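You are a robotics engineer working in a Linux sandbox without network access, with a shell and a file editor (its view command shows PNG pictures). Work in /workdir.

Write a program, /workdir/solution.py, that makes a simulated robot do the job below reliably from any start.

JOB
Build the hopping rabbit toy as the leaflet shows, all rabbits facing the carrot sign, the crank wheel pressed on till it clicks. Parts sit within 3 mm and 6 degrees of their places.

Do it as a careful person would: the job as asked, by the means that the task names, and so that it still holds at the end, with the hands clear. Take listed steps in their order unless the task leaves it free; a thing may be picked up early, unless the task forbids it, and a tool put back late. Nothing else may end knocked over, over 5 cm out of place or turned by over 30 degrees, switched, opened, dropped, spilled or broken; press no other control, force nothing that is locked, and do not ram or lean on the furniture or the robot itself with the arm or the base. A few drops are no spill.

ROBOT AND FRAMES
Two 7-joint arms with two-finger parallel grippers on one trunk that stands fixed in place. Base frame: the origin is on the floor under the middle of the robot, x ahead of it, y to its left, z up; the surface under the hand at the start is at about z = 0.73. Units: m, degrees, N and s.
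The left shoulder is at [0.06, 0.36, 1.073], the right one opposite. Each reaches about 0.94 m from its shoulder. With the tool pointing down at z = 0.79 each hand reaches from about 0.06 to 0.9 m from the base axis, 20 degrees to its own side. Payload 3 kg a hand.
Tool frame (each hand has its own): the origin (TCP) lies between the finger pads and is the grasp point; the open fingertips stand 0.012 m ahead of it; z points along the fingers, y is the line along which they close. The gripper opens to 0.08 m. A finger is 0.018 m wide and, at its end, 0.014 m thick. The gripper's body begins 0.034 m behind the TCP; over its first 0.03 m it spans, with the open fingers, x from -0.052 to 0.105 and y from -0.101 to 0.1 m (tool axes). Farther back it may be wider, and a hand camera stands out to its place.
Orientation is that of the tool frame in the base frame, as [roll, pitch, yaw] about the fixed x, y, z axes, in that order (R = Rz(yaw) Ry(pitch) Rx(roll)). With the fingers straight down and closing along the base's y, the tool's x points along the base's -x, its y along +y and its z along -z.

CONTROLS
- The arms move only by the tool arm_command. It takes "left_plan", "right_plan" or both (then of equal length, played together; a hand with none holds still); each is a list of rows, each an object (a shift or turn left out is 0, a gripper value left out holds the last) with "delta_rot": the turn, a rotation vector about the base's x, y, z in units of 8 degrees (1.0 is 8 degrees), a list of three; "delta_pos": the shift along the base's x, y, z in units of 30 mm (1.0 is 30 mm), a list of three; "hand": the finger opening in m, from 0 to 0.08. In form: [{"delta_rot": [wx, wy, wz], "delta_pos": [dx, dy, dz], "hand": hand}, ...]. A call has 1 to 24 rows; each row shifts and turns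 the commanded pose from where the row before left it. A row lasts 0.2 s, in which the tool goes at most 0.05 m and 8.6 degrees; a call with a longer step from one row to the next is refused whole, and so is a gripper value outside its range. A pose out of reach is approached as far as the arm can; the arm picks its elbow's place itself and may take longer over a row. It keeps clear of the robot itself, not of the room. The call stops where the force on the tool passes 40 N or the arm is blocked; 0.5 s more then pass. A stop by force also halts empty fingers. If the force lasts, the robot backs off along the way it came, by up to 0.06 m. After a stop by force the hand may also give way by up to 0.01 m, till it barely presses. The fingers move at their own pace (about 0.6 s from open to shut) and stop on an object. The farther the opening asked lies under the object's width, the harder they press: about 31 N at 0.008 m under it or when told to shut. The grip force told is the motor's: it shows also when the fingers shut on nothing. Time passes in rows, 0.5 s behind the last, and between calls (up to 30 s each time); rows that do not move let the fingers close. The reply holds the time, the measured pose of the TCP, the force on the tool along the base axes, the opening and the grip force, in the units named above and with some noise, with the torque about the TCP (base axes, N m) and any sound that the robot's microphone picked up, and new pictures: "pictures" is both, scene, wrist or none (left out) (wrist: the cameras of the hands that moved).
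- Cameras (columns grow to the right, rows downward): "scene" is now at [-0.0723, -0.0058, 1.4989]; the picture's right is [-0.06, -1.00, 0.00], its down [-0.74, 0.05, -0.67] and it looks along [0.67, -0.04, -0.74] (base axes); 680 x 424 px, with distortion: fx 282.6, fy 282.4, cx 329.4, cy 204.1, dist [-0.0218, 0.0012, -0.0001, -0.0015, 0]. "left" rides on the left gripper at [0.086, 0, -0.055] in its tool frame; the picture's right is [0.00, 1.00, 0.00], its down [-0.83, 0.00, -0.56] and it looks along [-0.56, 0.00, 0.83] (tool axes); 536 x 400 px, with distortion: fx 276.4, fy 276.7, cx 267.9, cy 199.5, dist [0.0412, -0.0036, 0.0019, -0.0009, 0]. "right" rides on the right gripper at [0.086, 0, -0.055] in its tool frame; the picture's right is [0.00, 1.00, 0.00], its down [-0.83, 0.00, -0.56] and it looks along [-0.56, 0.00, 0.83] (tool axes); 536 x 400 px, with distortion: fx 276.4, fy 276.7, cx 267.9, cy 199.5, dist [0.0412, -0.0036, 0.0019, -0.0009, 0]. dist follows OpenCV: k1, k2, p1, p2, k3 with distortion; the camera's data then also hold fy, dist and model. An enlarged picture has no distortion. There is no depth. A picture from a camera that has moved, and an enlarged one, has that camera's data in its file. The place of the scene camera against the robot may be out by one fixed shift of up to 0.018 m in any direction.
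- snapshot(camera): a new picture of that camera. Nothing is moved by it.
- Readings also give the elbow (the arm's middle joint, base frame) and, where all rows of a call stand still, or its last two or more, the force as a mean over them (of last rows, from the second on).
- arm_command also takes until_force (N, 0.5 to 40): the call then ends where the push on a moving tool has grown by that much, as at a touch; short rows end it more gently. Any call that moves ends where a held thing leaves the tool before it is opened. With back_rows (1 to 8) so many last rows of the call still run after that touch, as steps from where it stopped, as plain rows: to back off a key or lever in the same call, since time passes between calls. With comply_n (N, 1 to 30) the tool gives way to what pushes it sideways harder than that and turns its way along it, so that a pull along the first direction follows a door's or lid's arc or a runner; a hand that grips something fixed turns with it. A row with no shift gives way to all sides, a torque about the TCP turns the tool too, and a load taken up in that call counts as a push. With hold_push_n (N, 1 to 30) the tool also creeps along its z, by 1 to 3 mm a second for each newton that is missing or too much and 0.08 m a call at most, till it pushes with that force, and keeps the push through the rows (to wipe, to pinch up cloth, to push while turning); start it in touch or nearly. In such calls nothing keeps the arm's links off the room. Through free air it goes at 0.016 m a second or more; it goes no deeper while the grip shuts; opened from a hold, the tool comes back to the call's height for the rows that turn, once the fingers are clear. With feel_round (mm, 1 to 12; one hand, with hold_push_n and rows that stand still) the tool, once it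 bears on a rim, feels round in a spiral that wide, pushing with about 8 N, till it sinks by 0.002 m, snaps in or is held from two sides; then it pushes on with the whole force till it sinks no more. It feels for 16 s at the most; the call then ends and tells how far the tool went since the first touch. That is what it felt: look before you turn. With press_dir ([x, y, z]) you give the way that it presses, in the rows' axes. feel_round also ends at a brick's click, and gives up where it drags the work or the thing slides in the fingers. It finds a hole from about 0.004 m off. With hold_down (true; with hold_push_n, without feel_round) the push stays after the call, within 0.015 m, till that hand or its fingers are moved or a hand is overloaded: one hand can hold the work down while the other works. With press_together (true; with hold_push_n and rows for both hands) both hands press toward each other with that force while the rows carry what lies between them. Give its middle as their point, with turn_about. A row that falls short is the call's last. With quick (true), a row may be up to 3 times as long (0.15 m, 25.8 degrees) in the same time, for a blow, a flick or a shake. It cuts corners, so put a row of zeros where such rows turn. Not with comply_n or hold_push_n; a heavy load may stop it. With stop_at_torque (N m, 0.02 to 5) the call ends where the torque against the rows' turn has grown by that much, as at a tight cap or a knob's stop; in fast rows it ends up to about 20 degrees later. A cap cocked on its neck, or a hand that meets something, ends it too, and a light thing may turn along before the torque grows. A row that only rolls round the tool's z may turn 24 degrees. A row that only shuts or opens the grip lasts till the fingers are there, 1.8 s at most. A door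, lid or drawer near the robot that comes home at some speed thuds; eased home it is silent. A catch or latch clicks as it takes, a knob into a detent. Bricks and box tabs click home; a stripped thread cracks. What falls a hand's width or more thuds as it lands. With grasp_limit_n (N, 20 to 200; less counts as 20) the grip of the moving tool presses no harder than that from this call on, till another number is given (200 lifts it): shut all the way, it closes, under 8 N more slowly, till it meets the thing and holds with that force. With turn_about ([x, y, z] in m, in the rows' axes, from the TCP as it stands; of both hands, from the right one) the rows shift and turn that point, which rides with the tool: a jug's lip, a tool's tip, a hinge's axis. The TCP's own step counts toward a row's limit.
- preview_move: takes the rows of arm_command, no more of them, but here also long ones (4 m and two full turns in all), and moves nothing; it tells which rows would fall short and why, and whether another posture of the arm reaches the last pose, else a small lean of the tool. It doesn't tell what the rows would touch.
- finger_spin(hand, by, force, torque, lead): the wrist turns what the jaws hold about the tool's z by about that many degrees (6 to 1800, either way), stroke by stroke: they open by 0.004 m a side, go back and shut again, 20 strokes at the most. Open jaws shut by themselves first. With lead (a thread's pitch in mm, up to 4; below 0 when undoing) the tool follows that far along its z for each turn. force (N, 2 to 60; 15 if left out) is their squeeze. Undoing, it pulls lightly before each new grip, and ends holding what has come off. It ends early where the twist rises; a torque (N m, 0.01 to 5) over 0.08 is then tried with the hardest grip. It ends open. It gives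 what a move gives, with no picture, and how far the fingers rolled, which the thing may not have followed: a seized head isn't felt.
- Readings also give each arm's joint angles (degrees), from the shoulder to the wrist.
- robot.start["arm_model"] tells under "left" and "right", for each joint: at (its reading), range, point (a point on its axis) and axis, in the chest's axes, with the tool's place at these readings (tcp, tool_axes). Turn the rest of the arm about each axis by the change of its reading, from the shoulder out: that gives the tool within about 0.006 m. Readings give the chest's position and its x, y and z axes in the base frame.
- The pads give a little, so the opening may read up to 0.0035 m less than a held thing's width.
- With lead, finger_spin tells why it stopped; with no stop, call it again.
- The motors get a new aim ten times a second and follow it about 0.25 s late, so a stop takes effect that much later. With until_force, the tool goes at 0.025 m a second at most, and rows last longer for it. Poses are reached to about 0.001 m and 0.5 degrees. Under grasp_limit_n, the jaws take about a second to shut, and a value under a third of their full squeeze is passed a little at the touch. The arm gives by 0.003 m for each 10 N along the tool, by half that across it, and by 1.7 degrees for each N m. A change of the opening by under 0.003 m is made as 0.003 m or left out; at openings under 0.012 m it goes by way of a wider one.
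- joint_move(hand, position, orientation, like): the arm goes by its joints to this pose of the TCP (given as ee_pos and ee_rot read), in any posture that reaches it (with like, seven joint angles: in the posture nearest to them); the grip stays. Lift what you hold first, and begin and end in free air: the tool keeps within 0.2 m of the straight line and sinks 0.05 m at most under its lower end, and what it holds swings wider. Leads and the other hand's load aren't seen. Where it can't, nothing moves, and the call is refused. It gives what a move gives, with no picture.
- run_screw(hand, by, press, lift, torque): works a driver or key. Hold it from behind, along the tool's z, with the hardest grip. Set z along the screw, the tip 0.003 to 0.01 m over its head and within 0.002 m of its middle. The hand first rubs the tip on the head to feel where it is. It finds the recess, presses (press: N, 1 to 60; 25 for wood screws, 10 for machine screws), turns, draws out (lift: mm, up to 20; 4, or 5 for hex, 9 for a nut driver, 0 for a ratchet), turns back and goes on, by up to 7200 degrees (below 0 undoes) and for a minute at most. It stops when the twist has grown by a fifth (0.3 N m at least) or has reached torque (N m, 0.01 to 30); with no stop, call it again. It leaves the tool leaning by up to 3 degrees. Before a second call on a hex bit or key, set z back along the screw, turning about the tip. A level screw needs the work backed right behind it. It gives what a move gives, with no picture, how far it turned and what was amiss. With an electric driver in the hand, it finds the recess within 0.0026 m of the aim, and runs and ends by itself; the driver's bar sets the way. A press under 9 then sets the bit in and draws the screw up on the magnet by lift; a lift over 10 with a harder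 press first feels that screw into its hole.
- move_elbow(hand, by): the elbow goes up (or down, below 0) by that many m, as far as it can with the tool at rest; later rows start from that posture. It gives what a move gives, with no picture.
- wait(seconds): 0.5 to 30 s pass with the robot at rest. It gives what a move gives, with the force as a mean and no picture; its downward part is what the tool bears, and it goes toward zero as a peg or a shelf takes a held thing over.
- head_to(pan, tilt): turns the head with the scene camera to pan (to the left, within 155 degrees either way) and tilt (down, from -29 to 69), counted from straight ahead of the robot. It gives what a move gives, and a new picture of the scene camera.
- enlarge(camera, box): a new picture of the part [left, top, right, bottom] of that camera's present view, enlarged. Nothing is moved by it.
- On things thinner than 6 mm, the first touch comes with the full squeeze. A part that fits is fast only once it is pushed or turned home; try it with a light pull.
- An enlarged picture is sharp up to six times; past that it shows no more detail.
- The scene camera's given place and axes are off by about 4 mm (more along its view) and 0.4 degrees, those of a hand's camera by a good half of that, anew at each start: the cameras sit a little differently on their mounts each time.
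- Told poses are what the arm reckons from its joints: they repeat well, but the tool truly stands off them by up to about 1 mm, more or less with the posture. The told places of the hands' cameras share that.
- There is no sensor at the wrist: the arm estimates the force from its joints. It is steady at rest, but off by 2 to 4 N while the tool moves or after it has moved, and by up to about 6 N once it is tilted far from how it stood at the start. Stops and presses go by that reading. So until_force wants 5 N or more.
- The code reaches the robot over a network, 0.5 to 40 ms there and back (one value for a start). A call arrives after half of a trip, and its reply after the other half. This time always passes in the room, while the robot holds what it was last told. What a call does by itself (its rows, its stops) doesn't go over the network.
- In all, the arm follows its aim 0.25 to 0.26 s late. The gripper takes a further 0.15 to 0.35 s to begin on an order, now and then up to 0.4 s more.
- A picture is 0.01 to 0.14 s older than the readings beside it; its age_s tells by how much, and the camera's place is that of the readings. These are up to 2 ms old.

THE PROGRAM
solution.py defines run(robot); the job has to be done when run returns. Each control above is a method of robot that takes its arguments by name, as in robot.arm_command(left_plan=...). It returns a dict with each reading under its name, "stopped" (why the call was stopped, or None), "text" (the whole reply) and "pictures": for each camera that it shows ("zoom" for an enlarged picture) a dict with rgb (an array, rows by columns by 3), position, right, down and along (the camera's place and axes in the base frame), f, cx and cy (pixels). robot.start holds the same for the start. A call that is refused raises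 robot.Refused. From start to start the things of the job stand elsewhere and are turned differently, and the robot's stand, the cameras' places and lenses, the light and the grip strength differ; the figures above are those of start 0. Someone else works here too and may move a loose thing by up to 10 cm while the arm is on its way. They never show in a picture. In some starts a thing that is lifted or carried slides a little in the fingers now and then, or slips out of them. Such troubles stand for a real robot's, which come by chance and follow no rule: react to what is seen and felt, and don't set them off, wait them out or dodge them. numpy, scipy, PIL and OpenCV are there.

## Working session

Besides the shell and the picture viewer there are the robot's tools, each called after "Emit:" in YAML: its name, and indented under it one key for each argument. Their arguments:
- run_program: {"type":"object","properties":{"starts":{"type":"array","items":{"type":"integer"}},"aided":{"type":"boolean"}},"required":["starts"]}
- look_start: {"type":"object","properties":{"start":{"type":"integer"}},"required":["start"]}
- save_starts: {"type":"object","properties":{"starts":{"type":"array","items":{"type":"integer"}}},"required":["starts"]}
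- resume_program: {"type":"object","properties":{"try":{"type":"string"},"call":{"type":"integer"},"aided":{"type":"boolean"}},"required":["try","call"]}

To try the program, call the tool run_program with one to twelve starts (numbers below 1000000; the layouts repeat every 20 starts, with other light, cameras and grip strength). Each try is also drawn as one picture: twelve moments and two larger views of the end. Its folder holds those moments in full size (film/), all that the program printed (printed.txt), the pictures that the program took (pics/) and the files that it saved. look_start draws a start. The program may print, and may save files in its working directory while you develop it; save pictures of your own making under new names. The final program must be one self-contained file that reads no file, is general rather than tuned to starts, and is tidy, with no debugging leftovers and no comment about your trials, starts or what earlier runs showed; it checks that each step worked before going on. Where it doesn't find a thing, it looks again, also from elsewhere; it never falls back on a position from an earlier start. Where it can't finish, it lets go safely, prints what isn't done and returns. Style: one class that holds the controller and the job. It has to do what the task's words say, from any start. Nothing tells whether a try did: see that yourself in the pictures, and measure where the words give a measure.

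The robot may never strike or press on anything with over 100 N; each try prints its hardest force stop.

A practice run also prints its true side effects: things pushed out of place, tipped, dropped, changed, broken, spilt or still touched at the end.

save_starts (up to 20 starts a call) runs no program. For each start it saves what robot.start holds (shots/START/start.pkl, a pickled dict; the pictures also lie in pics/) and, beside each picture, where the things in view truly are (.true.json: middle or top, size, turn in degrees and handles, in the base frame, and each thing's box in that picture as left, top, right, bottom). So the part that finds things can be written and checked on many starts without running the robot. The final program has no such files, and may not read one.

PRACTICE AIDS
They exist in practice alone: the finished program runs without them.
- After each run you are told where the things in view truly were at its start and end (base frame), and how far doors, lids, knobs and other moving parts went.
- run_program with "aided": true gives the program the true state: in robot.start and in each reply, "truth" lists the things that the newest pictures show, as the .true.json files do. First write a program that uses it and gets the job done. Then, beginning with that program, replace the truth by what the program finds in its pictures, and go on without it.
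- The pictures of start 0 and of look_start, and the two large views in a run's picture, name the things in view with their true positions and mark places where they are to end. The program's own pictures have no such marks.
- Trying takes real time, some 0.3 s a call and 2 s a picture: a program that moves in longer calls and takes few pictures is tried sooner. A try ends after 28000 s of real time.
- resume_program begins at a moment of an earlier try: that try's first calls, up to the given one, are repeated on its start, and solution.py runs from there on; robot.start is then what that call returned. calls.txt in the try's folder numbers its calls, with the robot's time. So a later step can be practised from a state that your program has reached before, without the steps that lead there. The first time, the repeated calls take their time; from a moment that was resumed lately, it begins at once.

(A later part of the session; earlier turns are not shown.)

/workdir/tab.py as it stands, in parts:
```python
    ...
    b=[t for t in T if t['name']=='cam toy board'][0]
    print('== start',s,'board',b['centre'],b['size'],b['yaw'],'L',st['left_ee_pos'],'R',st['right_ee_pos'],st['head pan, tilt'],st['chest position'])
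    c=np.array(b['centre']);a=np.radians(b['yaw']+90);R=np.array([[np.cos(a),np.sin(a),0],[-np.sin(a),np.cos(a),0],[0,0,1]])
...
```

View /workdir/pics/m1.png

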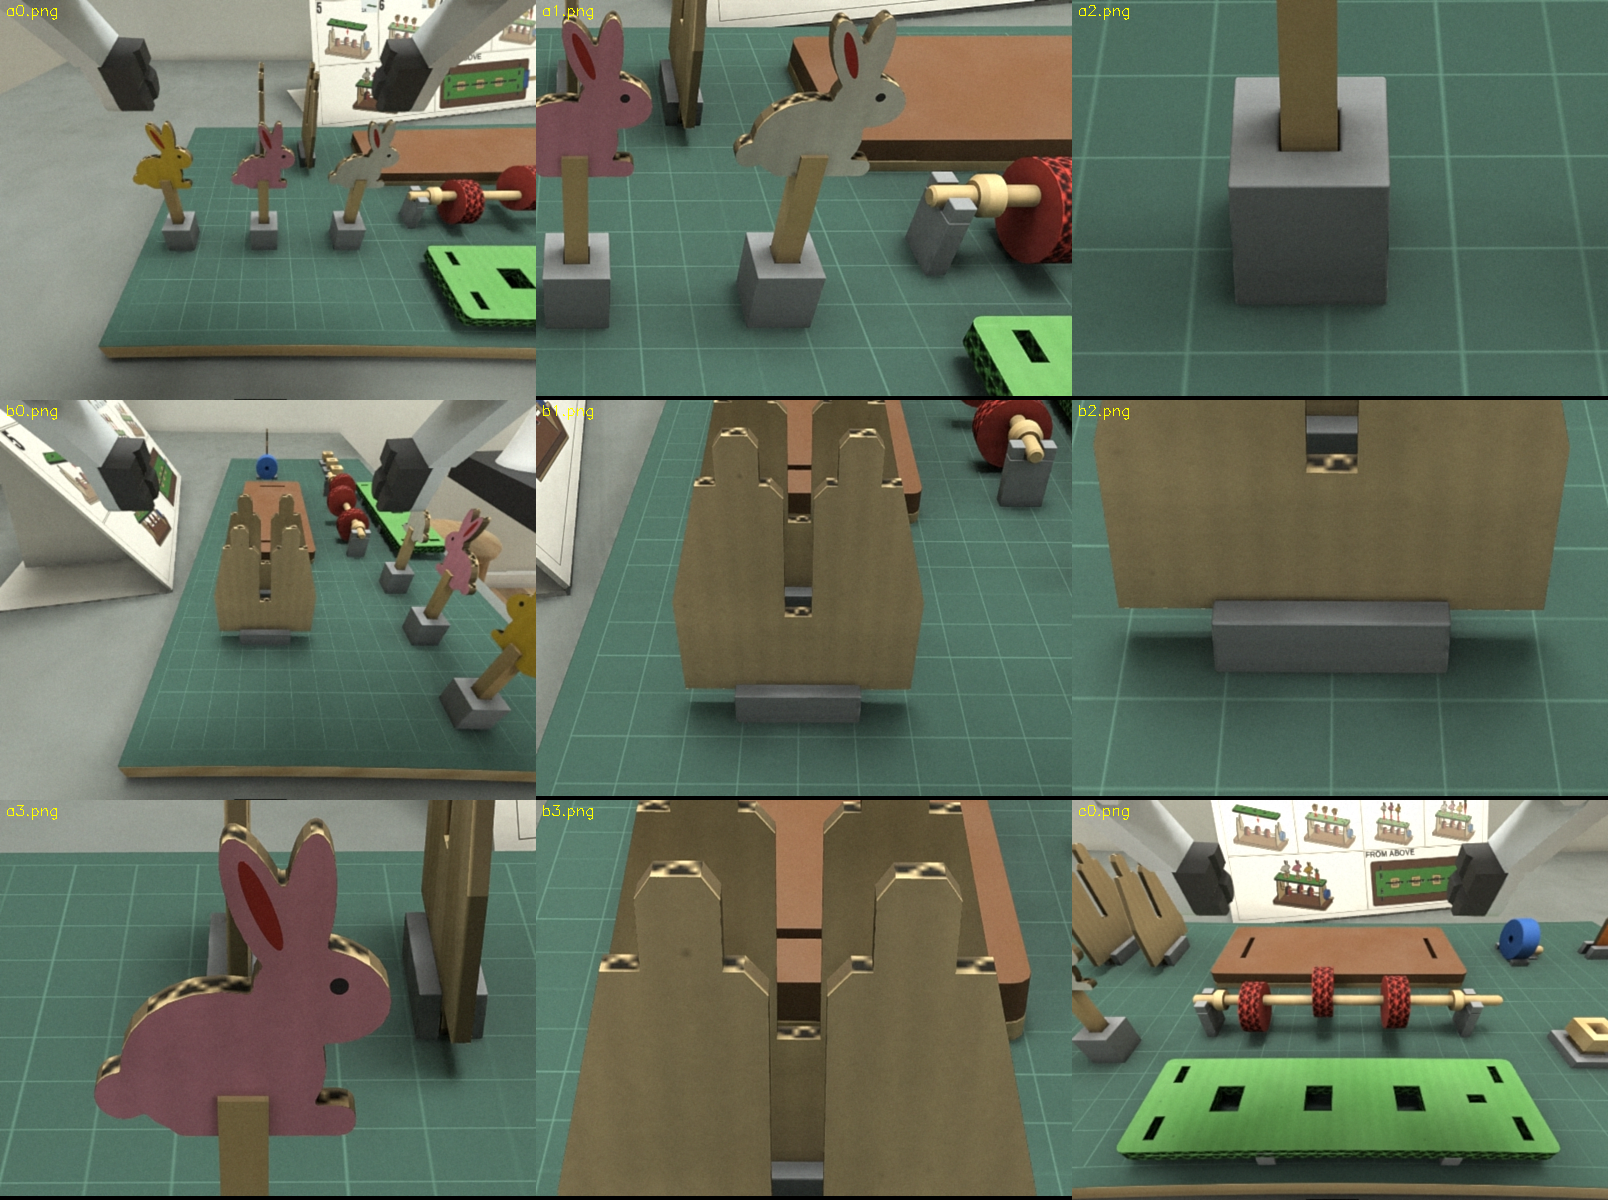

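View /workdir/pics/m2.png

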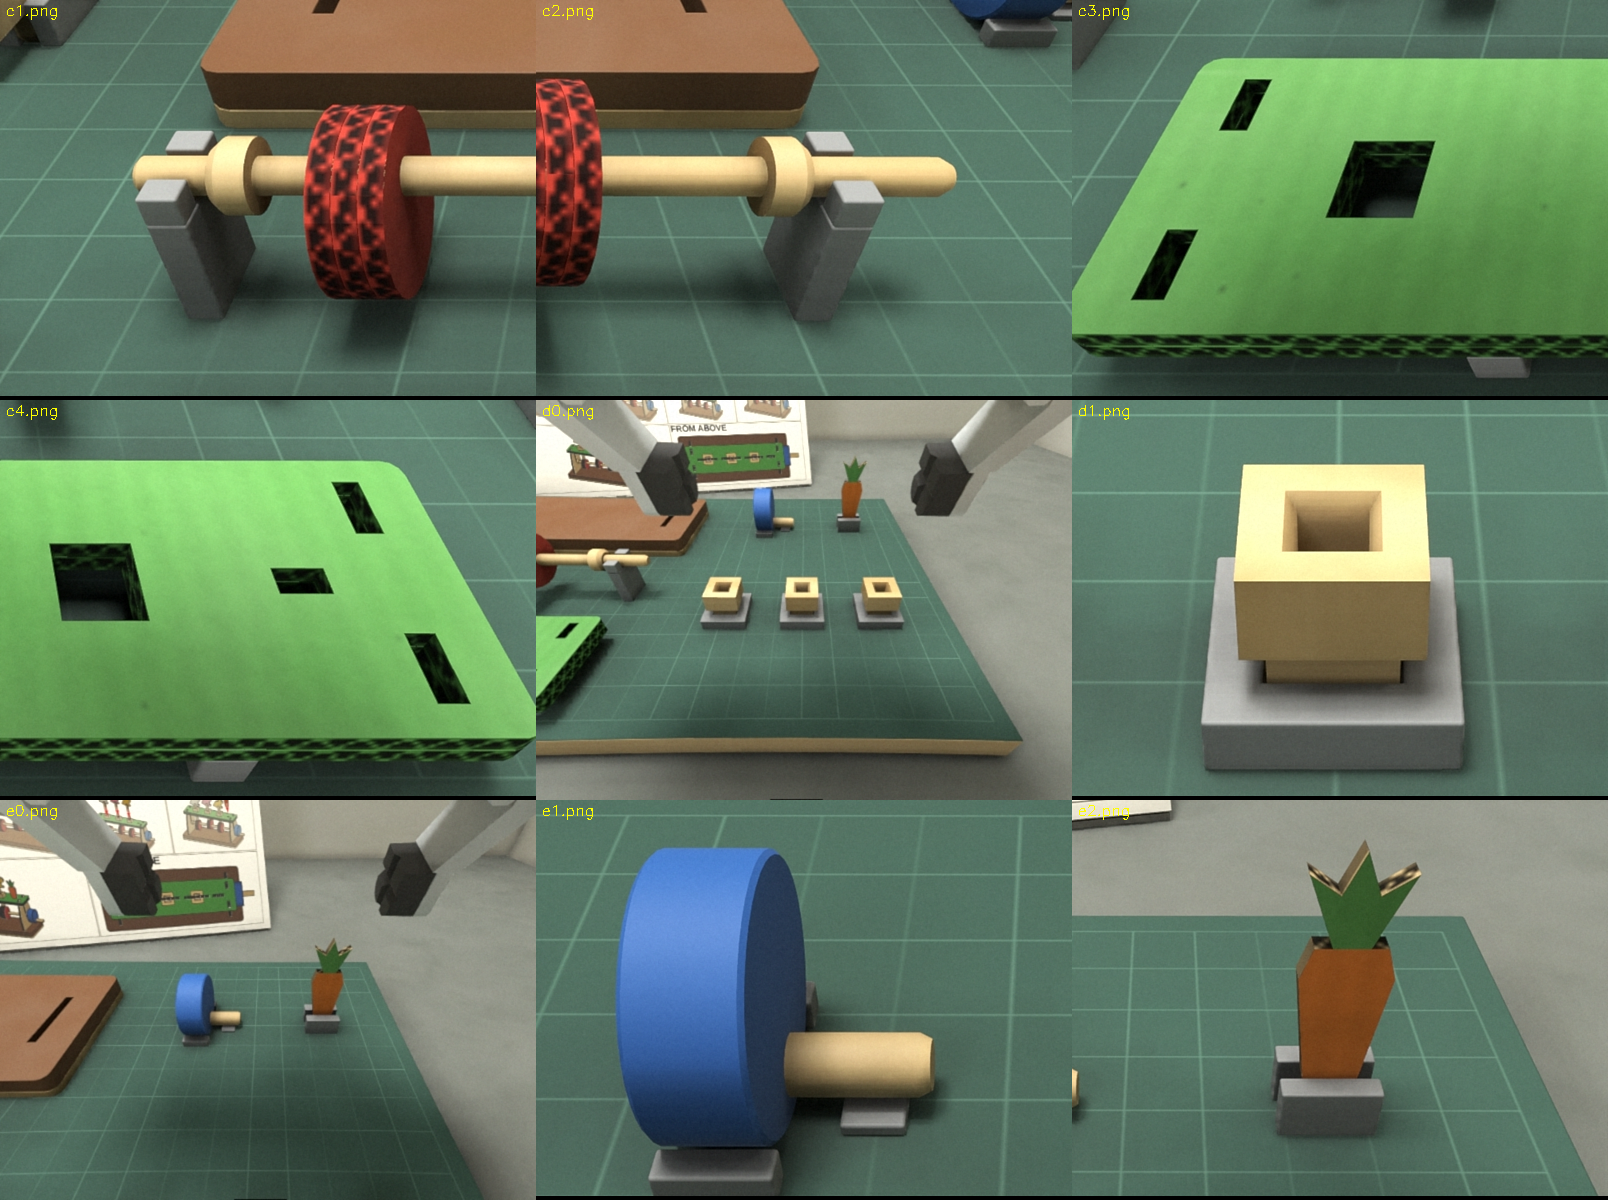

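View /workdir/pics/m3.png

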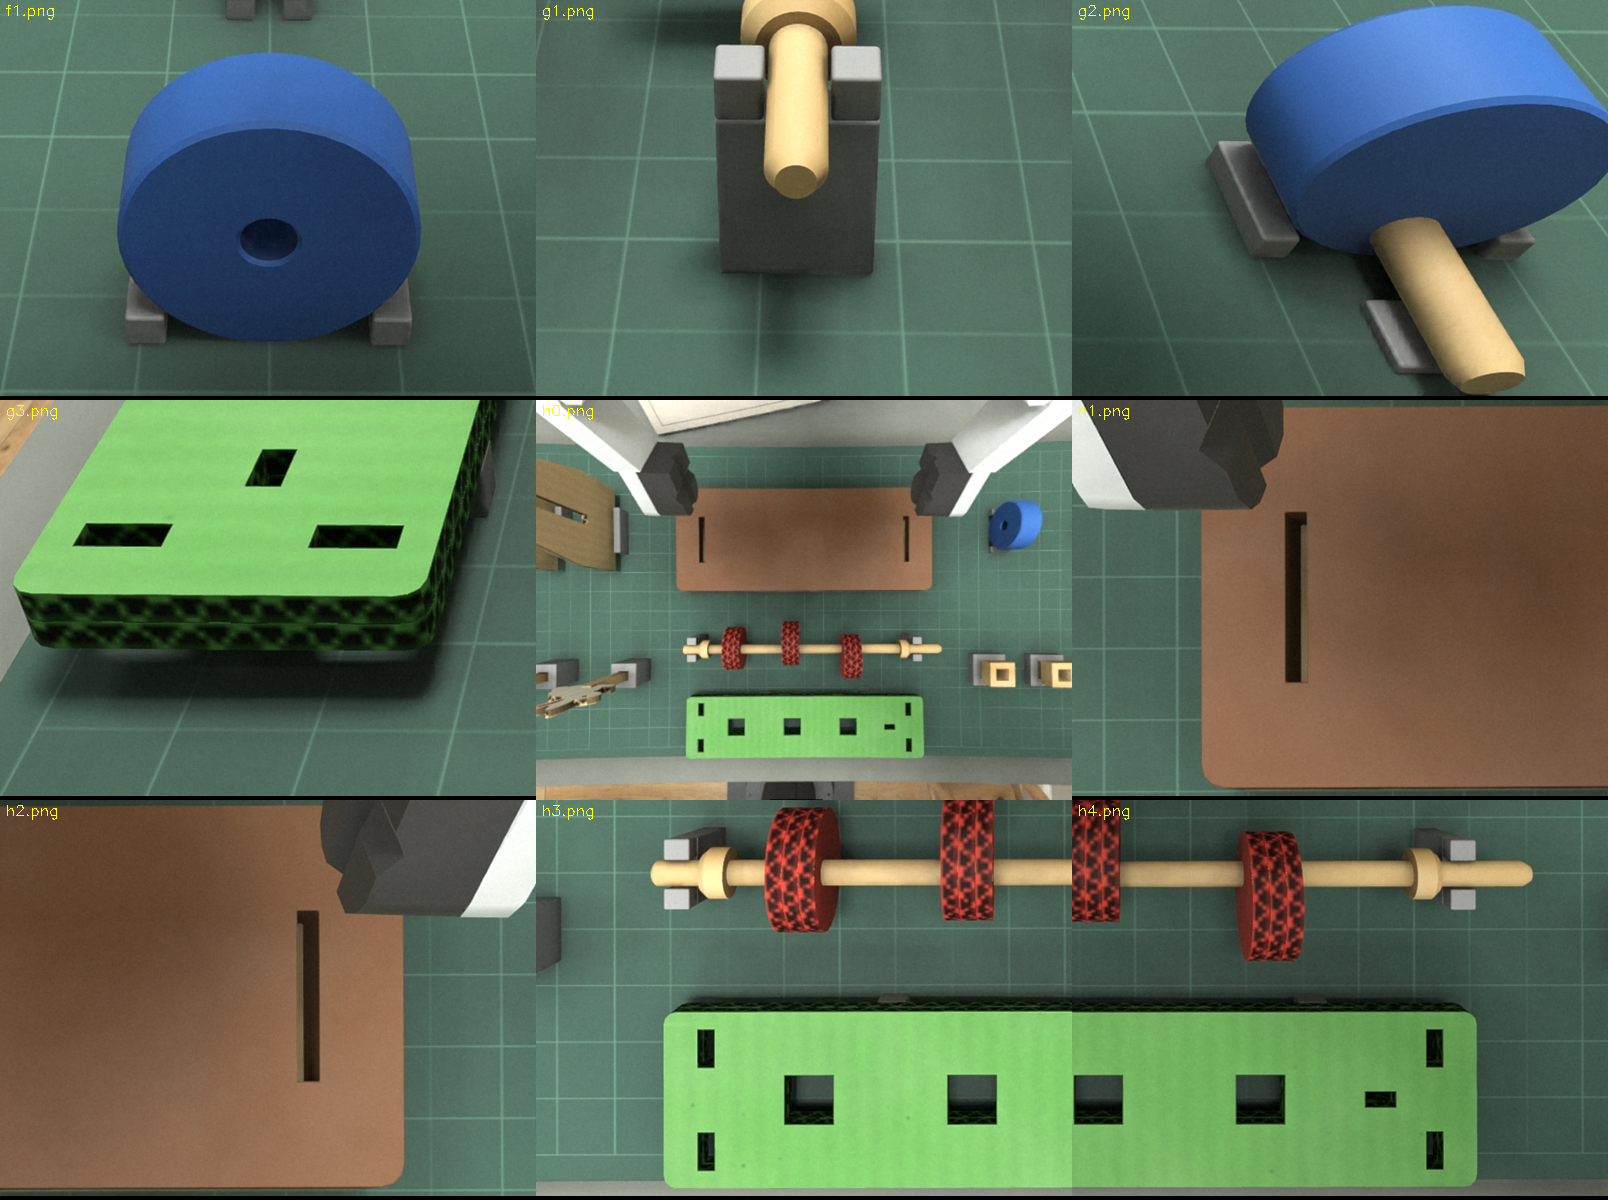

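```bash
cd /workdir; cat > dev/util.py <<'E'
import pickle,cv2,numpy as np,json
from scipy.spatial.transform import Rotation as Rot
def load(f): return pickle.load(open(f+'.pkl','rb'))
def proj(P,X):
    d=X-P['position']; z=d@P['along']; x=(d@P['right'])/z; y=(d@P['down'])/z
    if 'dist' in P:
        k1,k2,p1,p2,k3=P['dist']; r=x*x+y*y; g=1+k1*r+k2*r*r+k3*r**3
        x,y=x*g+2*p1*x*y+p2*(r+2*x*x), y*g+p1*(r+2*y*y)+2*p2*x*y
    return np.stack([x*P['f']+P['cx'],y*P.get('fy',P['f'])+P['cy']],-1)
def rect(P,o,ex,ey,ur,vr,res):
    "image: columns along ex, rows along -ey; ranges mm"
    u=np.arange(ur[0],ur[1],res); v=np.arange(vr[1],vr[0],-res)
    X=np.array(o)+(u[None,:,None]*np.array(ex)+v[:,None,None]*np.array(ey))/1000
    q=proj(P,X).astype('f4')
    return cv2.remap(P['rgb'],q[...,0],q[...,1],cv2.INTER_CUBIC)[...,::-1].copy()
def ticks(im,ur,vr,res,step=10,lines=True):
    ov=im.copy()
    for u in np.arange(np.ceil(ur[0]/step)*step,ur[1],step):
        c=int(round((u-ur[0])/res)); cv2.line(ov,(c,0),(c,im.shape[0] if lines else 12),(255,255,0),1); cv2.putText(im,'%g'%u,(c+2,22),0,0.4,(0,255,255),1)
    for v in np.arange(np.ceil(vr[0]/step)*step,vr[1],step):
        r=int(round((vr[1]-v)/res)); cv2.line(ov,(0,r),(im.shape[1] if lines else 12,r),(255,255,0),1); cv2.putText(im,'%g'%v,(14,r-2),0,0.4,(0,255,255),1)
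    return cv2.addWeighted(im,0.7,ov,0.3,0)
E
python3 - <<'E'
import sys; sys.path.insert(0,'dev')
from util import *
B=np.array([0.615,-0.05,0.75])
P=load('runs/005_start0/h0')
ur,vr=(-370,370),(-180,180)
a=ticks(rect(P,B,[0,-1,0],[1,0,0],ur,vr,0.5),ur,vr,0.5,50,False)
P=load('runs/003_start0/s0')
b=ticks(rect(P,B,[0,-1,0],[1,0,0],ur,vr,0.5),ur,vr,0.5,50,False)
cv2.imwrite('pics/t.png',np.vstack([a,b]))
E
```

```text
(no output)
```

View /workdir/pics/t.png

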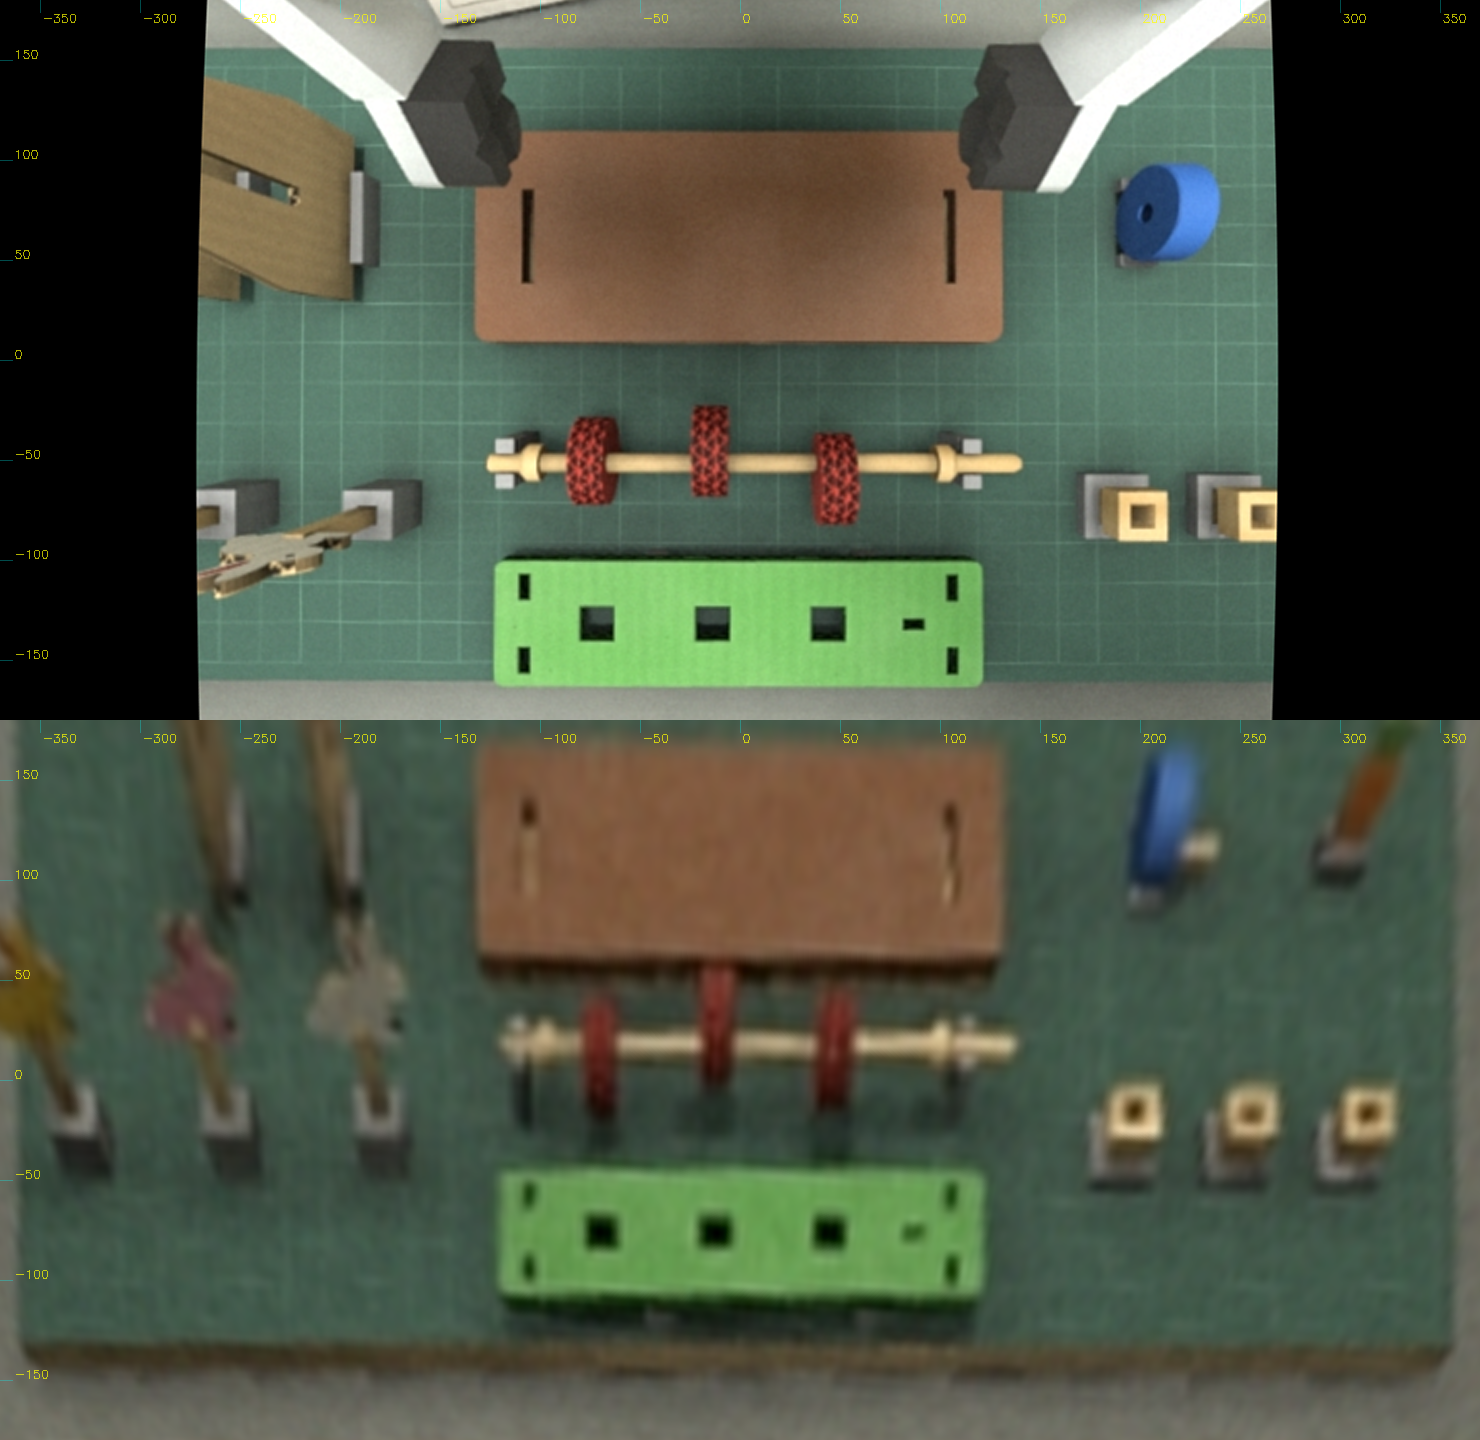

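```bash
cd /workdir; cat > dev/calgrid.py <<'E'
import sys; sys.path.insert(0,'dev')
from util import *
from scipy.optimize import least_squares
from scipy.ndimage import map_coordinates, gaussian_filter
import glob
B=np.array([0.615,-0.05,0.75])
def adj(P,x):
    Q=dict(P); R=np.stack([P['right'],P['down'],P['along']],1)
    R=Rot.from_matrix(R).as_matrix()
    Q['position']=P['position']+R@x[:3]/1000; R=R@Rot.from_rotvec(np.radians(x[3:6])).as_matrix()
    Q['right'],Q['down'],Q['along']=R.T; return Q
def gridpts(ox=0,oy=0,sx=20,sy=20):
    pts=[];
    for i in range(-7,9):
        for y in np.arange(-335,340,10): pts.append((0,i-0.5,y))
    for j in range(-17,18):
        for x in np.arange(-145,150,10): pts.append((1,j,x))
    return np.array(pts)
G=gridpts()
def world(G,g):
    X=np.zeros((len(G),3)); a=G[:,0]==0
    X[a,0]=G[a,1]*g[2]+g[0]; X[a,1]=G[a,2]; X[~a,1]=G[~a,1]*g[3]+g[1]; X[~a,0]=G[~a,2]
    N=np.zeros((len(G),3)); N[a,0]=1; N[~a,1]=1
    return B+X/1000,N
def measure(P,Q,g,rng):
    X,N=world(G,g); T=np.stack([N[:,1],N[:,0],N[:,2]],1)
    s=np.linspace(-rng,rng,41); t=np.linspace(-3,3,9)
    W=X[:,None,None]+(s[None,:,None,None]*N[:,None,None]+t[None,None,:,None]*T[:,None,None])/1000
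    q=proj(Q,W); h,w=P['rgb'].shape[:2]
    ok=(q[...,0]>2).all((1,2))&(q[...,1]>2).all((1,2))&(q[...,0]<w-3).all((1,2))&(q[...,1]<h-3).all((1,2))&((X-Q['position'])@Q['along']>0.05)&(np.linalg.norm(X-Q['position'],axis=1)<0.36)
    im=P['rgb'].astype('f4')
    pr=np.stack([map_coordinates(im[...,c],[q[ok][...,1],q[ok][...,0]],order=1).mean(2) for c in range(3)],-1)
    green=((pr[...,1]>pr[...,0]*1.12)&(pr[...,1]<pr[...,2]*1.4)&(pr[...,1]>pr[...,2]*1.02)).all(1)
    v=pr.sum(-1); v=v-np.linspace(v[:,:3].mean(1),v[:,-3:].mean(1),41).T
    k=v.argmax(1); good=green&(v.max(1)>15)&(k>5)&(k<35)
    wv=np.clip(v-0.4*v.max(1,keepdims=True),0,None); off=(wv*s).sum(1)/(wv.sum(1)+1e-9)
    idx=np.nonzero(ok)[0][good]
    Xm=X[idx]+N[idx]*off[good,None]/1000
    return idx,proj(Q,Xm)
def backproj(P,q):
    x=(q[:,0]-P['cx'])/P['f']; y=(q[:,1]-P['cy'])/P.get('fy',P['f'])
    if 'dist' in P:
        u=cv2.undistortPoints(np.stack([x,y],1)[:,None],np.eye(3),np.array(P['dist']))[:,0]; x,y=u.T
    return np.stack([x,y,np.ones_like(x)],1)
def hit(Q,r):
    d=r@np.stack([Q['right'],Q['down'],Q['along']]); t=(B[2]-Q['position'][2])/d[:,2]; return Q['position']+d*t[:,None]
if __name__=='__main__':
  out={}
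  for hand,names in (('right',['c0','d0','e0','f0','g0','h0']),('left',['a0','b0'])):
    Ps=[load('runs/005_start0/'+n) for n in names]
    x=np.zeros(6); g=np.array([0,0,20,20.])
    for rng in (8,6,4,3):
        M=[measure(P,adj(P,x),g,rng) for P in Ps]; rays=[backproj(P,m[1]) for P,m in zip(Ps,M)]
        def res(v):
            o=[]
            for P,m,r in zip(Ps,M,rays):
                X,N=world(G[m[0]],v[6:]); o.append(((hit(adj(P,v[:6]),r)-X)*N).sum(1)*1000)
            return np.concatenate(o+[v[:3]*0.05,(v[8:]-20)*0.1])
        s=least_squares(res,np.r_[x,g],loss='cauchy',f_scale=0.4); x=s.x[:6]; g=s.x[6:]
        print(hand,np.round(s.x,3),[len(m[0]) for m in M],np.median(abs(s.fun)))
    # per picture refinement
    for P,n in zip(Ps,names):
        Q=adj(P,x); m=measure(P,Q,g,3); r=backproj(P,m[1]); X,N=world(G[m[0]],g)
        s=least_squares(lambda v:((hit(adj(Q,v),r)-X)*N).sum(1)*1000,np.zeros(6),loss='cauchy',f_scale=0.3)
        print('  ',n,np.round(s.x,2),np.median(abs(s.fun)))
    out[hand]=x
  pickle.dump(out,open('dev/cal0.pkl','wb'))
E
python3 dev/calgrid.py
```

```text
right [-0.359 -0.224 -0.373 -0.197  0.168 -0.132 -0.839  0.871 19.962 20.008] [190, 303, 255, 294, 244, 325] 0.23457916945402585
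right [-0.31  -0.339 -0.349 -0.222  0.148 -0.141 -0.883  0.789 19.954 19.999] [212, 310, 289, 327, 278, 356] 0.24523715592272843
right [-0.282 -0.309 -0.344 -0.214  0.143 -0.144 -0.879  0.802 19.955 20.001] [214, 321, 295, 339, 287, 383] 0.2323333868197719
right [-0.289 -0.275 -0.333 -0.205  0.144 -0.147 -0.876  0.785 19.954 20.   ] [214, 313, 298, 327, 282, 386] 0.21741100322569817
   c0 [ 0.53  0.14  0.33  0.03 -0.12  0.06] 0.16774909965915075
   d0 [ 0.07 -0.58  0.4  -0.12  0.04 -0.05] 0.12049958798587834
   e0 [ 0.37  0.48 -0.55  0.06 -0.08 -0.02] 0.0924295050268864
   f0 [-0.21  0.27  0.63  0.01  0.01  0.03] 0.07146905594590525
   g0 [ 0.74  0.17  0.33  0.11 -0.18 -0.16] 0.07153533216838759
   h0 [ 0.24 -1.66 -1.51 -0.32 -0.12  0.07] 0.15641072963124003
left [-6.10450e+01  7.98100e+00  2.85615e+02  2.00000e-03 -4.32000e-01
 -5.43000e-01  2.11800e+00  1.61903e+02  1.36100e+00  1.39000e+00] [274, 309] 0.04975777658100533Traceback (most recent call last):
  File "/workdir/dev/calgrid.py", line 53, in <module>
    M=[measure(P,adj(P,x),g,rng) for P in Ps]; rays=[backproj(P,m[1]) for P,m in zip(Ps,M)]
                                                     ~~~~~~~~^^^^^^^^
  File "/workdir/dev/calgrid.py", line 43, in backproj
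    u=cv2.undistortPoints(np.stack([x,y],1)[:,None],np.eye(3),np.array(P['dist']))[:,0]; x,y=u.T
      ~~~~~~~~~~~~~~~~~~~^^^^^^^^^^^^^^^^^^^^^^^^^^^^^^^^^^^^^^^^^^^^^^^^^^^^^^^^^
cv2.error: OpenCV(4.12.0) /io/opencv/modules/calib3d/src/undistort.dispatch.cpp:347: error: (-215:Assertion failed) CV_IS_MAT(_src) && CV_IS_MAT(_dst) && (_src->rows == 1 || _src->cols == 1) && (_dst->rows == 1 || _dst->cols == 1) && _src->cols + _src->rows - 1 == _dst->rows + _dst->cols - 1 && (CV_MAT_TYPE(_src->type) == CV_32FC2 || CV_MAT_TYPE(_src->type) == CV_64FC2) && (CV_MAT_TYPE(_dst->type) == CV_32FC2 || CV_MAT_TYPE(_dst->type) == CV_64FC2) in function 'cvUndistortPointsInternal'
```

```bash
cd /workdir; cat > dev/meas1.py <<'E'
import sys; sys.path.insert(0,'dev')
from calgrid import *
g=np.array([-0.5,0.5,19.97,20.])
def calib(n,d='runs/005_start0/'):
    P=load(d+n); x=np.zeros(6)
    for rng in (8,5,3):
        m=measure(P,adj(P,x),g,rng); r=backproj(P,m[1]); X,N=world(G[m[0]],g)
        x=least_squares(lambda v:((hit(adj(P,v),r)-X)*N).sum(1)*1000,x,loss='cauchy',f_scale=0.3).x
    return x
C={}
def pic(n,d='runs/005_start0/'):
    k=n[0]+'0'
    if k not in C: C[k]=calib(k,d); print(k,np.round(C[k],2))
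    return adj(load(d+n),C[k])
def show(n,o,ex,ey,ur,vr,res,step=10):
    return ticks(rect(pic(n),B+np.array(o)/1000,ex,ey,ur,vr,res),ur,vr,res,step)
def pad(ims):
    w=max(i.shape[1] for i in ims); return np.vstack([np.pad(i,((0,4),(0,w-i.shape[1]),(0,0))) for i in ims])
def padh(ims):
    h=max(i.shape[0] for i in ims); return np.hstack([np.pad(i,((0,h-i.shape[0]),(0,4),(0,0))) for i in ims])
def edges(n,o,ex,ey,a,b,w=1.0,res=0.02,th=0.3):
    "strong edges along the line a->b (2D mm in plane), averaged w across"
    P=pic(n); a=np.array(a,float); b=np.array(b,float); L=np.linalg.norm(b-a); t=(b-a)/L; nn=np.array([-t[1],t[0]])
    s=np.arange(0,L,res); U=a+s[:,None,None]*t+np.linspace(-w,w,15)[None,:,None]*nn
    X=B+(np.array(o)+U[...,:1]*np.array(ex)+U[...,1:]*np.array(ey))/1000; q=proj(P,X)
    pr=np.stack([map_coordinates(P['rgb'][...,c].astype('f4'),[q[...,1],q[...,0]],order=3).mean(1) for c in range(3)],-1)
    px=np.linalg.norm(q[-1,7]-q[0,7])/L
    from scipy.ndimage import gaussian_filter1d as gf
    from scipy.signal import find_peaks
    gr=np.linalg.norm(gf(pr,0.7/px/res,axis=0,order=1),axis=1)
    k,_=find_peaks(gr,height=th*gr.max()); i=int(abs(t[1])>abs(t[0]))
    return [round(float((a+s[j]*t)[i]),2) for j in k]
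if __name__=='__main__':
    E=([0,-1,0],[1,0,0])
    for n in ('h3','c3'): print('deck',n,edges(n,[-122,0,20],*E,(-120,0),(0,0)),edges(n,[-122,0,20],*E,(-120,17),(-80,17)),edges(n,[-122,0,20],*E,(-100,-35),(-100,35)),edges(n,[-122,0,20],*E,(-66,-35),(-66,35)))
    for n in ('h4','c4'): print('deck',n,edges(n,[-122,0,20],*E,(0,0),(120,0)),edges(n,[-122,0,20],*E,(80,17),(120,17)),edges(n,[-122,0,20],*E,(100,-35),(100,35)),edges(n,[-122,0,20],*E,(81,-35),(81,35)))
    print('plinth',edges('h1',[60,0,18],*E,(-130,0),(-90,0)),edges('h1',[60,0,18],*E,(-100,-55),(-100,55)))
    print('plinth',edges('h2',[60,0,18],*E,(90,0),(130,0)),edges('h2',[60,0,18],*E,(100,-55),(100,55)))
    a=show('b1',[70,247.5,0],[-1,0,0],[0,0,1],(-45,45),(-5,115),0.15)
    b=show('b3',[70,247.5,0],[-1,0,0],[0,0,1],(-35,35),(75,115),0.08,5)
    c=show('a1',[-72,170,0],[0,-1,0],[0,0,1],(-30,30),(-5,120),0.15)
    d=show('e2',[67.5,-290,0],[0,-1,0],[0,0,1],(-20,20),(-5,80),0.1,5)
    e=show('a3',[-72,242,0],[0,-1,0],[0,0,1],(-30,30),(55,120),0.1,5)
    cv2.imwrite('pics/t.png',pad([padh([a,c,d]),padh([b,e])]))
E
python3 dev/meas1.py
```

```text
h0 [-0.36 -1.86 -1.96 -0.58  0.02 -0.07]
deck h3 [-114.54, -74.58, -58.26, -20.62, -4.28] [-114.6, -103.38, -97.74] [-31.46, -23.36, -10.74, 10.64, 23.26, 29.1] [-31.52, -8.18, 8.16, 29.12]
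c0 [-0.02 -0.03  0.22 -0.2   0.02 -0.09]
deck c3 [-114.76, -74.94, -58.5, -22.54] [-114.74, -103.56, -97.88] [-31.2, -30.82, -29.12, -23.38, -10.64, 10.6, 23.32, 29.04] [-31.58, -29.08, -8.28, 4.86, 5.3, 8.1, 29.02]
deck h4 [33.52, 49.9, 76.68, 86.98, 114.02] [97.16, 102.68, 114.02] [-31.8, -23.14, -10.52, 10.84, 23.48, 29.34] [-31.76, -2.5, 2.8, 29.36]
deck c4 [22.12, 32.88, 49.28, 75.8, 86.24, 112.96] [96.14, 101.78, 112.98] [-32.78, -31.32, -30.96, -29.28, -23.54, -10.82, 10.42, 23.1, 28.8] [-31.62, -30.98, -2.86, 2.56, 28.82]
plinth [-125.42, -103.5, -99.38] [-52.32, -50.76, -50.2, -22.74, 22.0, 51.3]
plinth [96.32, 98.06, 102.28, 124.24] [-52.1, -49.86, -22.24, 22.58, 50.14, 51.48]
b0 [-1.22 -4.48 -0.09 -0.18  0.15 -0.17]
a0 [-0.7  -2.28 -0.03 -0.11  0.08 -0.06]
e0 [-0.16  0.32 -0.63 -0.19  0.06 -0.17]
```

View /workdir/pics/t.png

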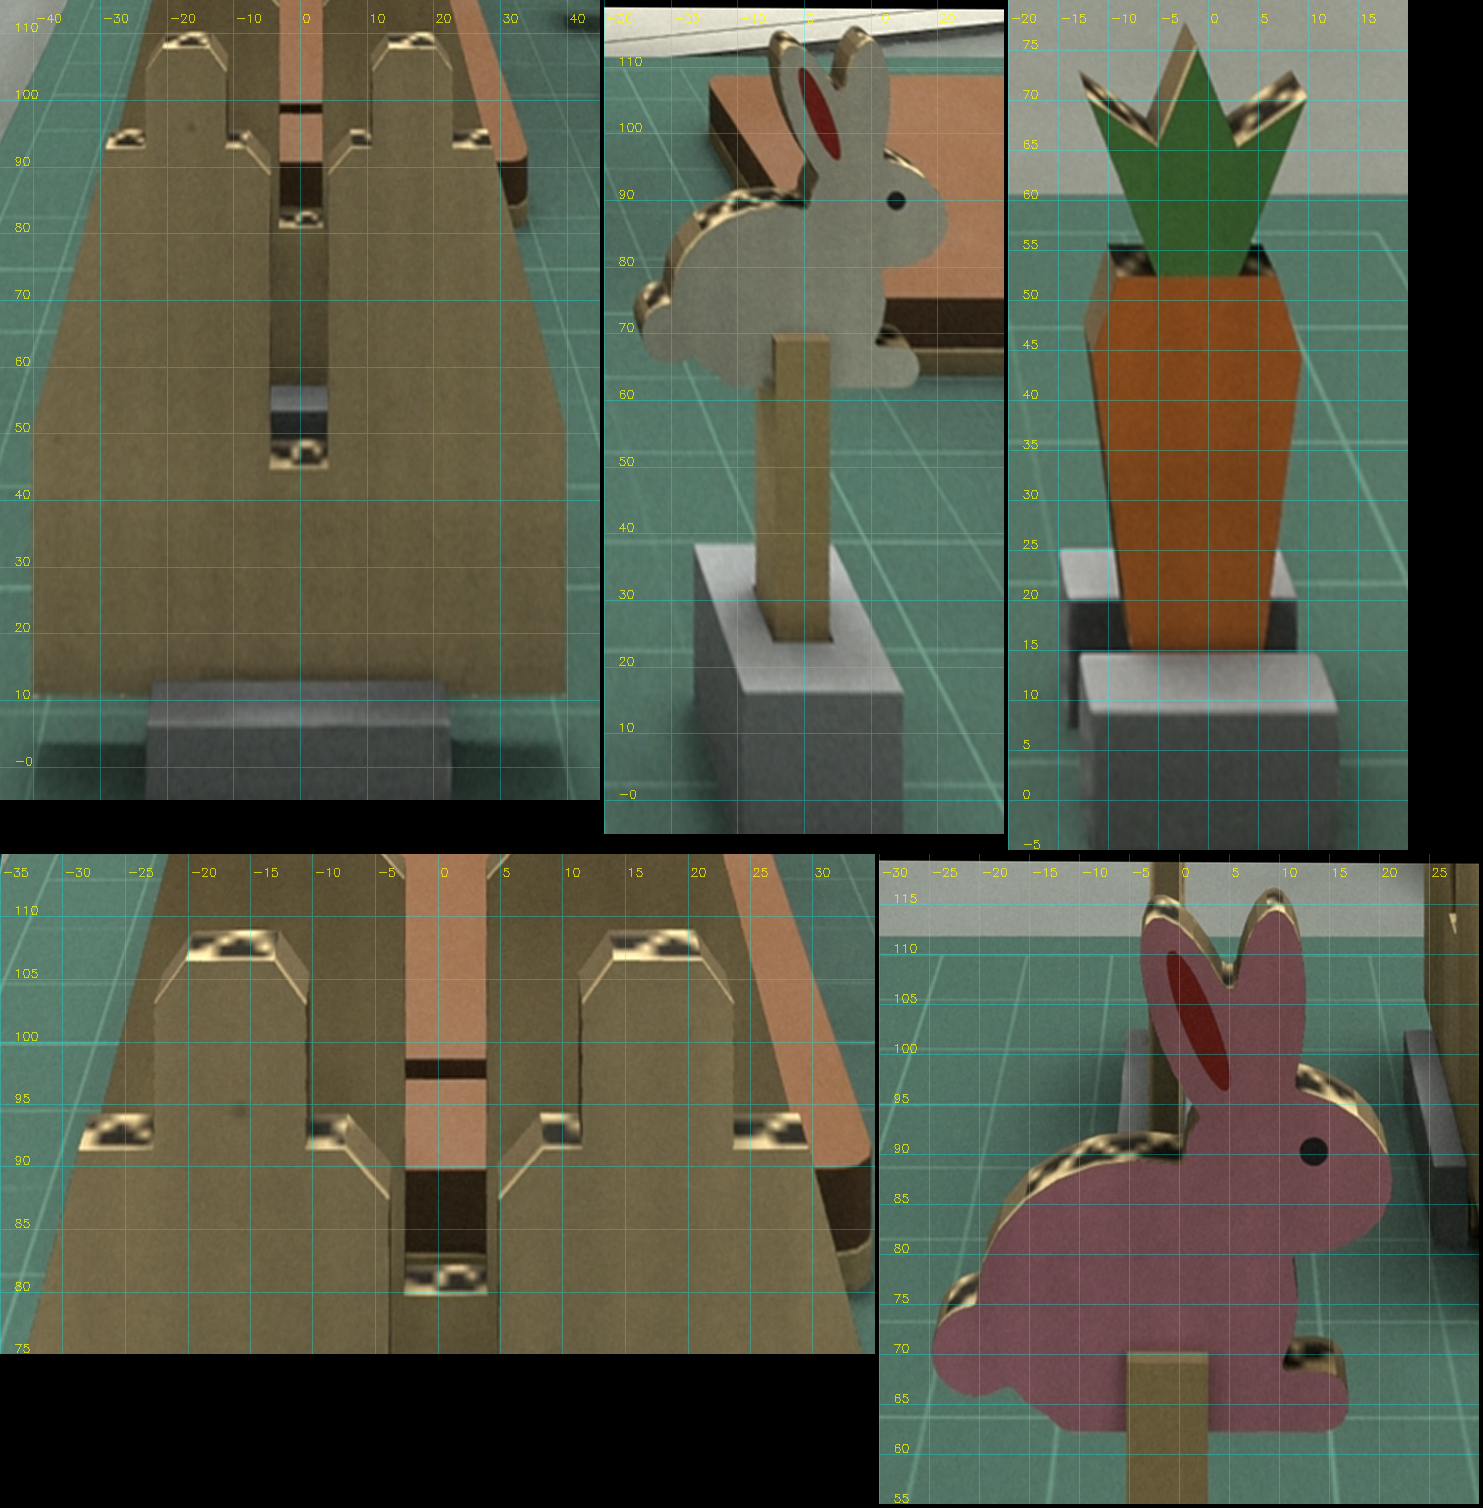

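```bash
cd /workdir; cat > dev/zoomchk.py <<'E'
import sys; sys.path.insert(0,'dev')
from util import *
import glob
def cmp(P,Z,name=''):
    h,w=Z['rgb'].shape[:2]; s=Z['f']/P['f']
    uu,vv=np.meshgrid(np.arange(w),np.arange(h))
    ray=Z['along']+((uu-Z['cx'])/Z['f'])[...,None]*Z['right']+((vv-Z['cy'])/Z['f'])[...,None]*Z['down']
    q=proj(P,P['position']+ray).astype('f4')
    a=cv2.remap(cv2.cvtColor(P['rgb'],cv2.COLOR_RGB2GRAY).astype('f4'),q[...,0],q[...,1],cv2.INTER_CUBIC)
    b=cv2.GaussianBlur(cv2.cvtColor(Z['rgb'],cv2.COLOR_RGB2GRAY).astype('f4'),(0,0),0.7*s)
    M=np.eye(2,3,dtype='f4')
    m=np.zeros((h,w),np.uint8); m[15:-15,15:-15]=1
    try: cc,M=cv2.findTransformECC(a,b,M,cv2.MOTION_AFFINE,(3,100,1e-6),m,1)
    except Exception as e: print(name,'fail'); return
    c=M@[w/2,h/2,1]-[w/2,h/2]
    print(name,(w,h),'f %.1f cx %.1f cy %.1f'%(Z['f'],Z['cx'],Z['cy']),'cc %.3f'%cc,'shift(orig px)',np.round(c/s,2),'lin',np.round((M[:,:2]-np.eye(2)).ravel()*100,2), np.abs(Z['position']-P['position']).max(), np.abs(Z['along']-P['along']).max())
if __name__=='__main__':
    P=load('runs/004_start0/leaf0')
    for k in range(16): cmp(P,load('runs/004_start0/z%02d'%k),k)
    for n in 'a1 a2 a3 b1 b2 b3 c1 c2 c3 c4 d1 e1 e2'.split(): cmp(load('runs/005_start0/'+n[0]+'0'),load('runs/005_start0/'+n),n)
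E
python3 dev/zoomchk.py
```

```text
0 (536, 396) f 1333.1 cx 965.9 cy 780.8 cc 0.995 shift(orig px) [0.41 0.42] lin [-0.25  0.26 -0.24 -0.43] 9.999999999998899e-05 0.000200000000000089
1 (536, 396) f 1337.0 cx 497.3 cy 786.5 cc 0.995 shift(orig px) [0.84 0.21] lin [ 0.03  0.06  0.01 -0.47] 0.00020000000000000573 0.000300000000000078
2 (536, 396) f 1338.3 cx 17.2 cy 787.3 cc 0.996 shift(orig px) [0.96 0.18] lin [ 0.34 -0.25 -0.04 -0.31] 0.0002999999999999947 0.0006000000000000449
3 (536, 396) f 1331.9 cx -451.7 cy 780.8 cc 0.993 shift(orig px) [1.24 0.14] lin [-0.06 -0.68 -0.2  -0.18] 0.0002999999999999947 0.0010000000000000009
4 (536, 396) f 1329.3 cx 966.7 cy 450.7 cc 0.997 shift(orig px) [0.49 0.4 ] lin [-0.04  0.14  0.27 -0.27] 0.00019999999999997797 0.0013000000000000789
5 (536, 396) f 1322.9 cx 495.6 cy 450.4 cc 0.994 shift(orig px) [0.51 0.29] lin [ 0.22  0.01 -0.27  0.08] 0.00019999999999997797 0.0014000000000000679
6 (536, 396) f 1322.9 cx 19.8 cy 450.4 cc 0.991 shift(orig px) [0.55 0.28] lin [ 0.06 -0.05 -0.13  0.14] 0.00019999999999997797 0.0016000000000000458
7 (536, 396) f 1328.0 cx -452.1 cy 450.6 cc 0.996 shift(orig px) [0.61 0.38] lin [ 0.   -0.15  0.15  0.02] 0.0004999999999999449 0.0019000000000000128
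8 (536, 396) f 1328.0 cx 966.2 cy 117.3 cc 0.994 shift(orig px) [0.5  0.36] lin [-0.01  0.12  0.02  0.27] 0.0008999999999999009 0.0020000000000000018
9 (536, 396) f 1320.5 cx 495.2 cy 117.1 cc 0.983 shift(orig px) [ 0.55 -0.16] lin [0.16 0.15 0.03 0.22] 0.0010000000000000009 0.0016000000000000458
10 (536, 396) f 1320.5 cx 20.2 cy 117.1 cc 0.981 shift(orig px) [ 0.63 -0.21] lin [ 0.06 -0.01 -0.02  0.39] 0.0010000000000000009 0.0015000000000000568
11 (536, 396) f 1326.8 cx -451.4 cy 117.2 cc 0.996 shift(orig px) [ 0.98 -0.51] lin [ 0.33 -0.2  -0.12  0.48] 0.0008999999999999009 0.0014000000000000679
12 (536, 396) f 1330.6 cx 965.1 cy -212.6 cc 0.998 shift(orig px) [0.24 0.13] lin [ 0.16  0.13 -0.    0.37] 0.0006999999999999229 0.0012000000000000899
13 (536, 396) f 1334.4 cx 497.1 cy -217.4 cc 0.988 shift(orig px) [0.53 0.03] lin [ 0.32  0.01 -0.09  0.36] 0.0004999999999999449 0.0014000000000000679
14 (536, 396) f 1335.8 cx 17.9 cy -218.0 cc 0.986 shift(orig px) [0.88 0.32] lin [ 0.25 -0.09  0.06  0.45] 0.00039999999999995595 0.0019000000000000128
15 (536, 396) f 1330.6 cx -451.4 cy -213.0 cc 0.992 shift(orig px) [0.83 0.93] lin [ 0.39 -0.63  0.54  1.38] 0.0004999999999999449 0.0020000000000000018
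a1 (536, 396) f 678.4 cx 484.6 cy 189.6 cc 0.990 shift(orig px) [0.34 0.23] lin [-0.    0.16 -0.04  0.15] 0.00030000000000002247 0.000300000000000078
a2 (536, 396) f 1609.4 cx 273.0 cy 380.8 cc 0.980 shift(orig px) [0.41 0.25] lin [ 0.51  0.26 -0.04  0.98] 0.0003999999999999837 0.000500000000000056
a3 (536, 396) f 1290.9 cx 269.6 cy 3.0 cc 0.984 shift(orig px) [0.24 0.54] lin [0.23 0.1  0.18 0.27] 0.0005000000000000004 0.0006000000000000449
b1 (536, 396) f 682.4 cx 266.2 cy 183.4 cc 0.990 shift(orig px) [ 0.38 -0.32] lin [ 0.12 -0.12  0.16  0.39] 0.0007000000000000339 0.0007000000000000339
b2 (536, 396) f 1289.7 cx 262.6 cy 332.7 cc 0.961 shift(orig px) [ 0.29 -1.02] lin [ 0.7  -0.11 -0.1   0.94] 0.0007000000000000339 0.0010999999999999899
b3 (536, 396) f 1294.5 cx 262.6 cy -11.6 cc 0.954 shift(orig px) [ 0.14 -0.82] lin [ 0.17  0.09 -0.2  -0.31] 0.00040000000000006697 0.0011999999999999789
c1 (536, 396) f 1075.0 cx -163.0 cy 219.2 cc 0.994 shift(orig px) [0.36 0.34] lin [ 0.12 -0.13 -0.03  0.19] 9.999999999999593e-05 9.99999999999994e-05
c2 (536, 396) f 1086.8 cx 747.3 cy 221.3 cc 0.993 shift(orig px) [ 0.03 -0.12] lin [-0.08  0.14  0.33  0.47] 0.0002999999999999947 0.0003999999999999993
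c3 (536, 396) f 844.5 cx -114.6 cy 514.4 cc 0.995 shift(orig px) [0.57 0.16] lin [ 0.32 -0.13  0.12  0.25] 0.0003999999999999976 0.0004999999999999996
c4 (536, 396) f 851.3 cx 648.4 cy 515.2 cc 0.996 shift(orig px) [ 0.62 -0.24] lin [ 0.06 -0.2   0.09  0.04] 0.0003999999999999976 0.0005999999999999998
d1 (536, 396) f 1634.2 cx 261.1 cy 197.7 cc 0.990 shift(orig px) [0.65 0.07] lin [-0.2   0.39 -0.06 -0.17] 9.999999999998899e-05 0.00010000000000000005
e1 (536, 396) f 1352.8 cx 4.4 cy 217.5 cc 0.991 shift(orig px) [0.31 0.9 ] lin [ 0.07  0.33  0.55 -0.  ] 0.00010000000000010001 0.0011999999999999789
e2 (536, 396) f 851.3 cx 445.1 cy 161.4 cc 0.992 shift(orig px) [0.03 1.57] lin [-0.03 -0.19 -0.35  0.18] 0.00020000000000003348 0.0020999999999999908
```

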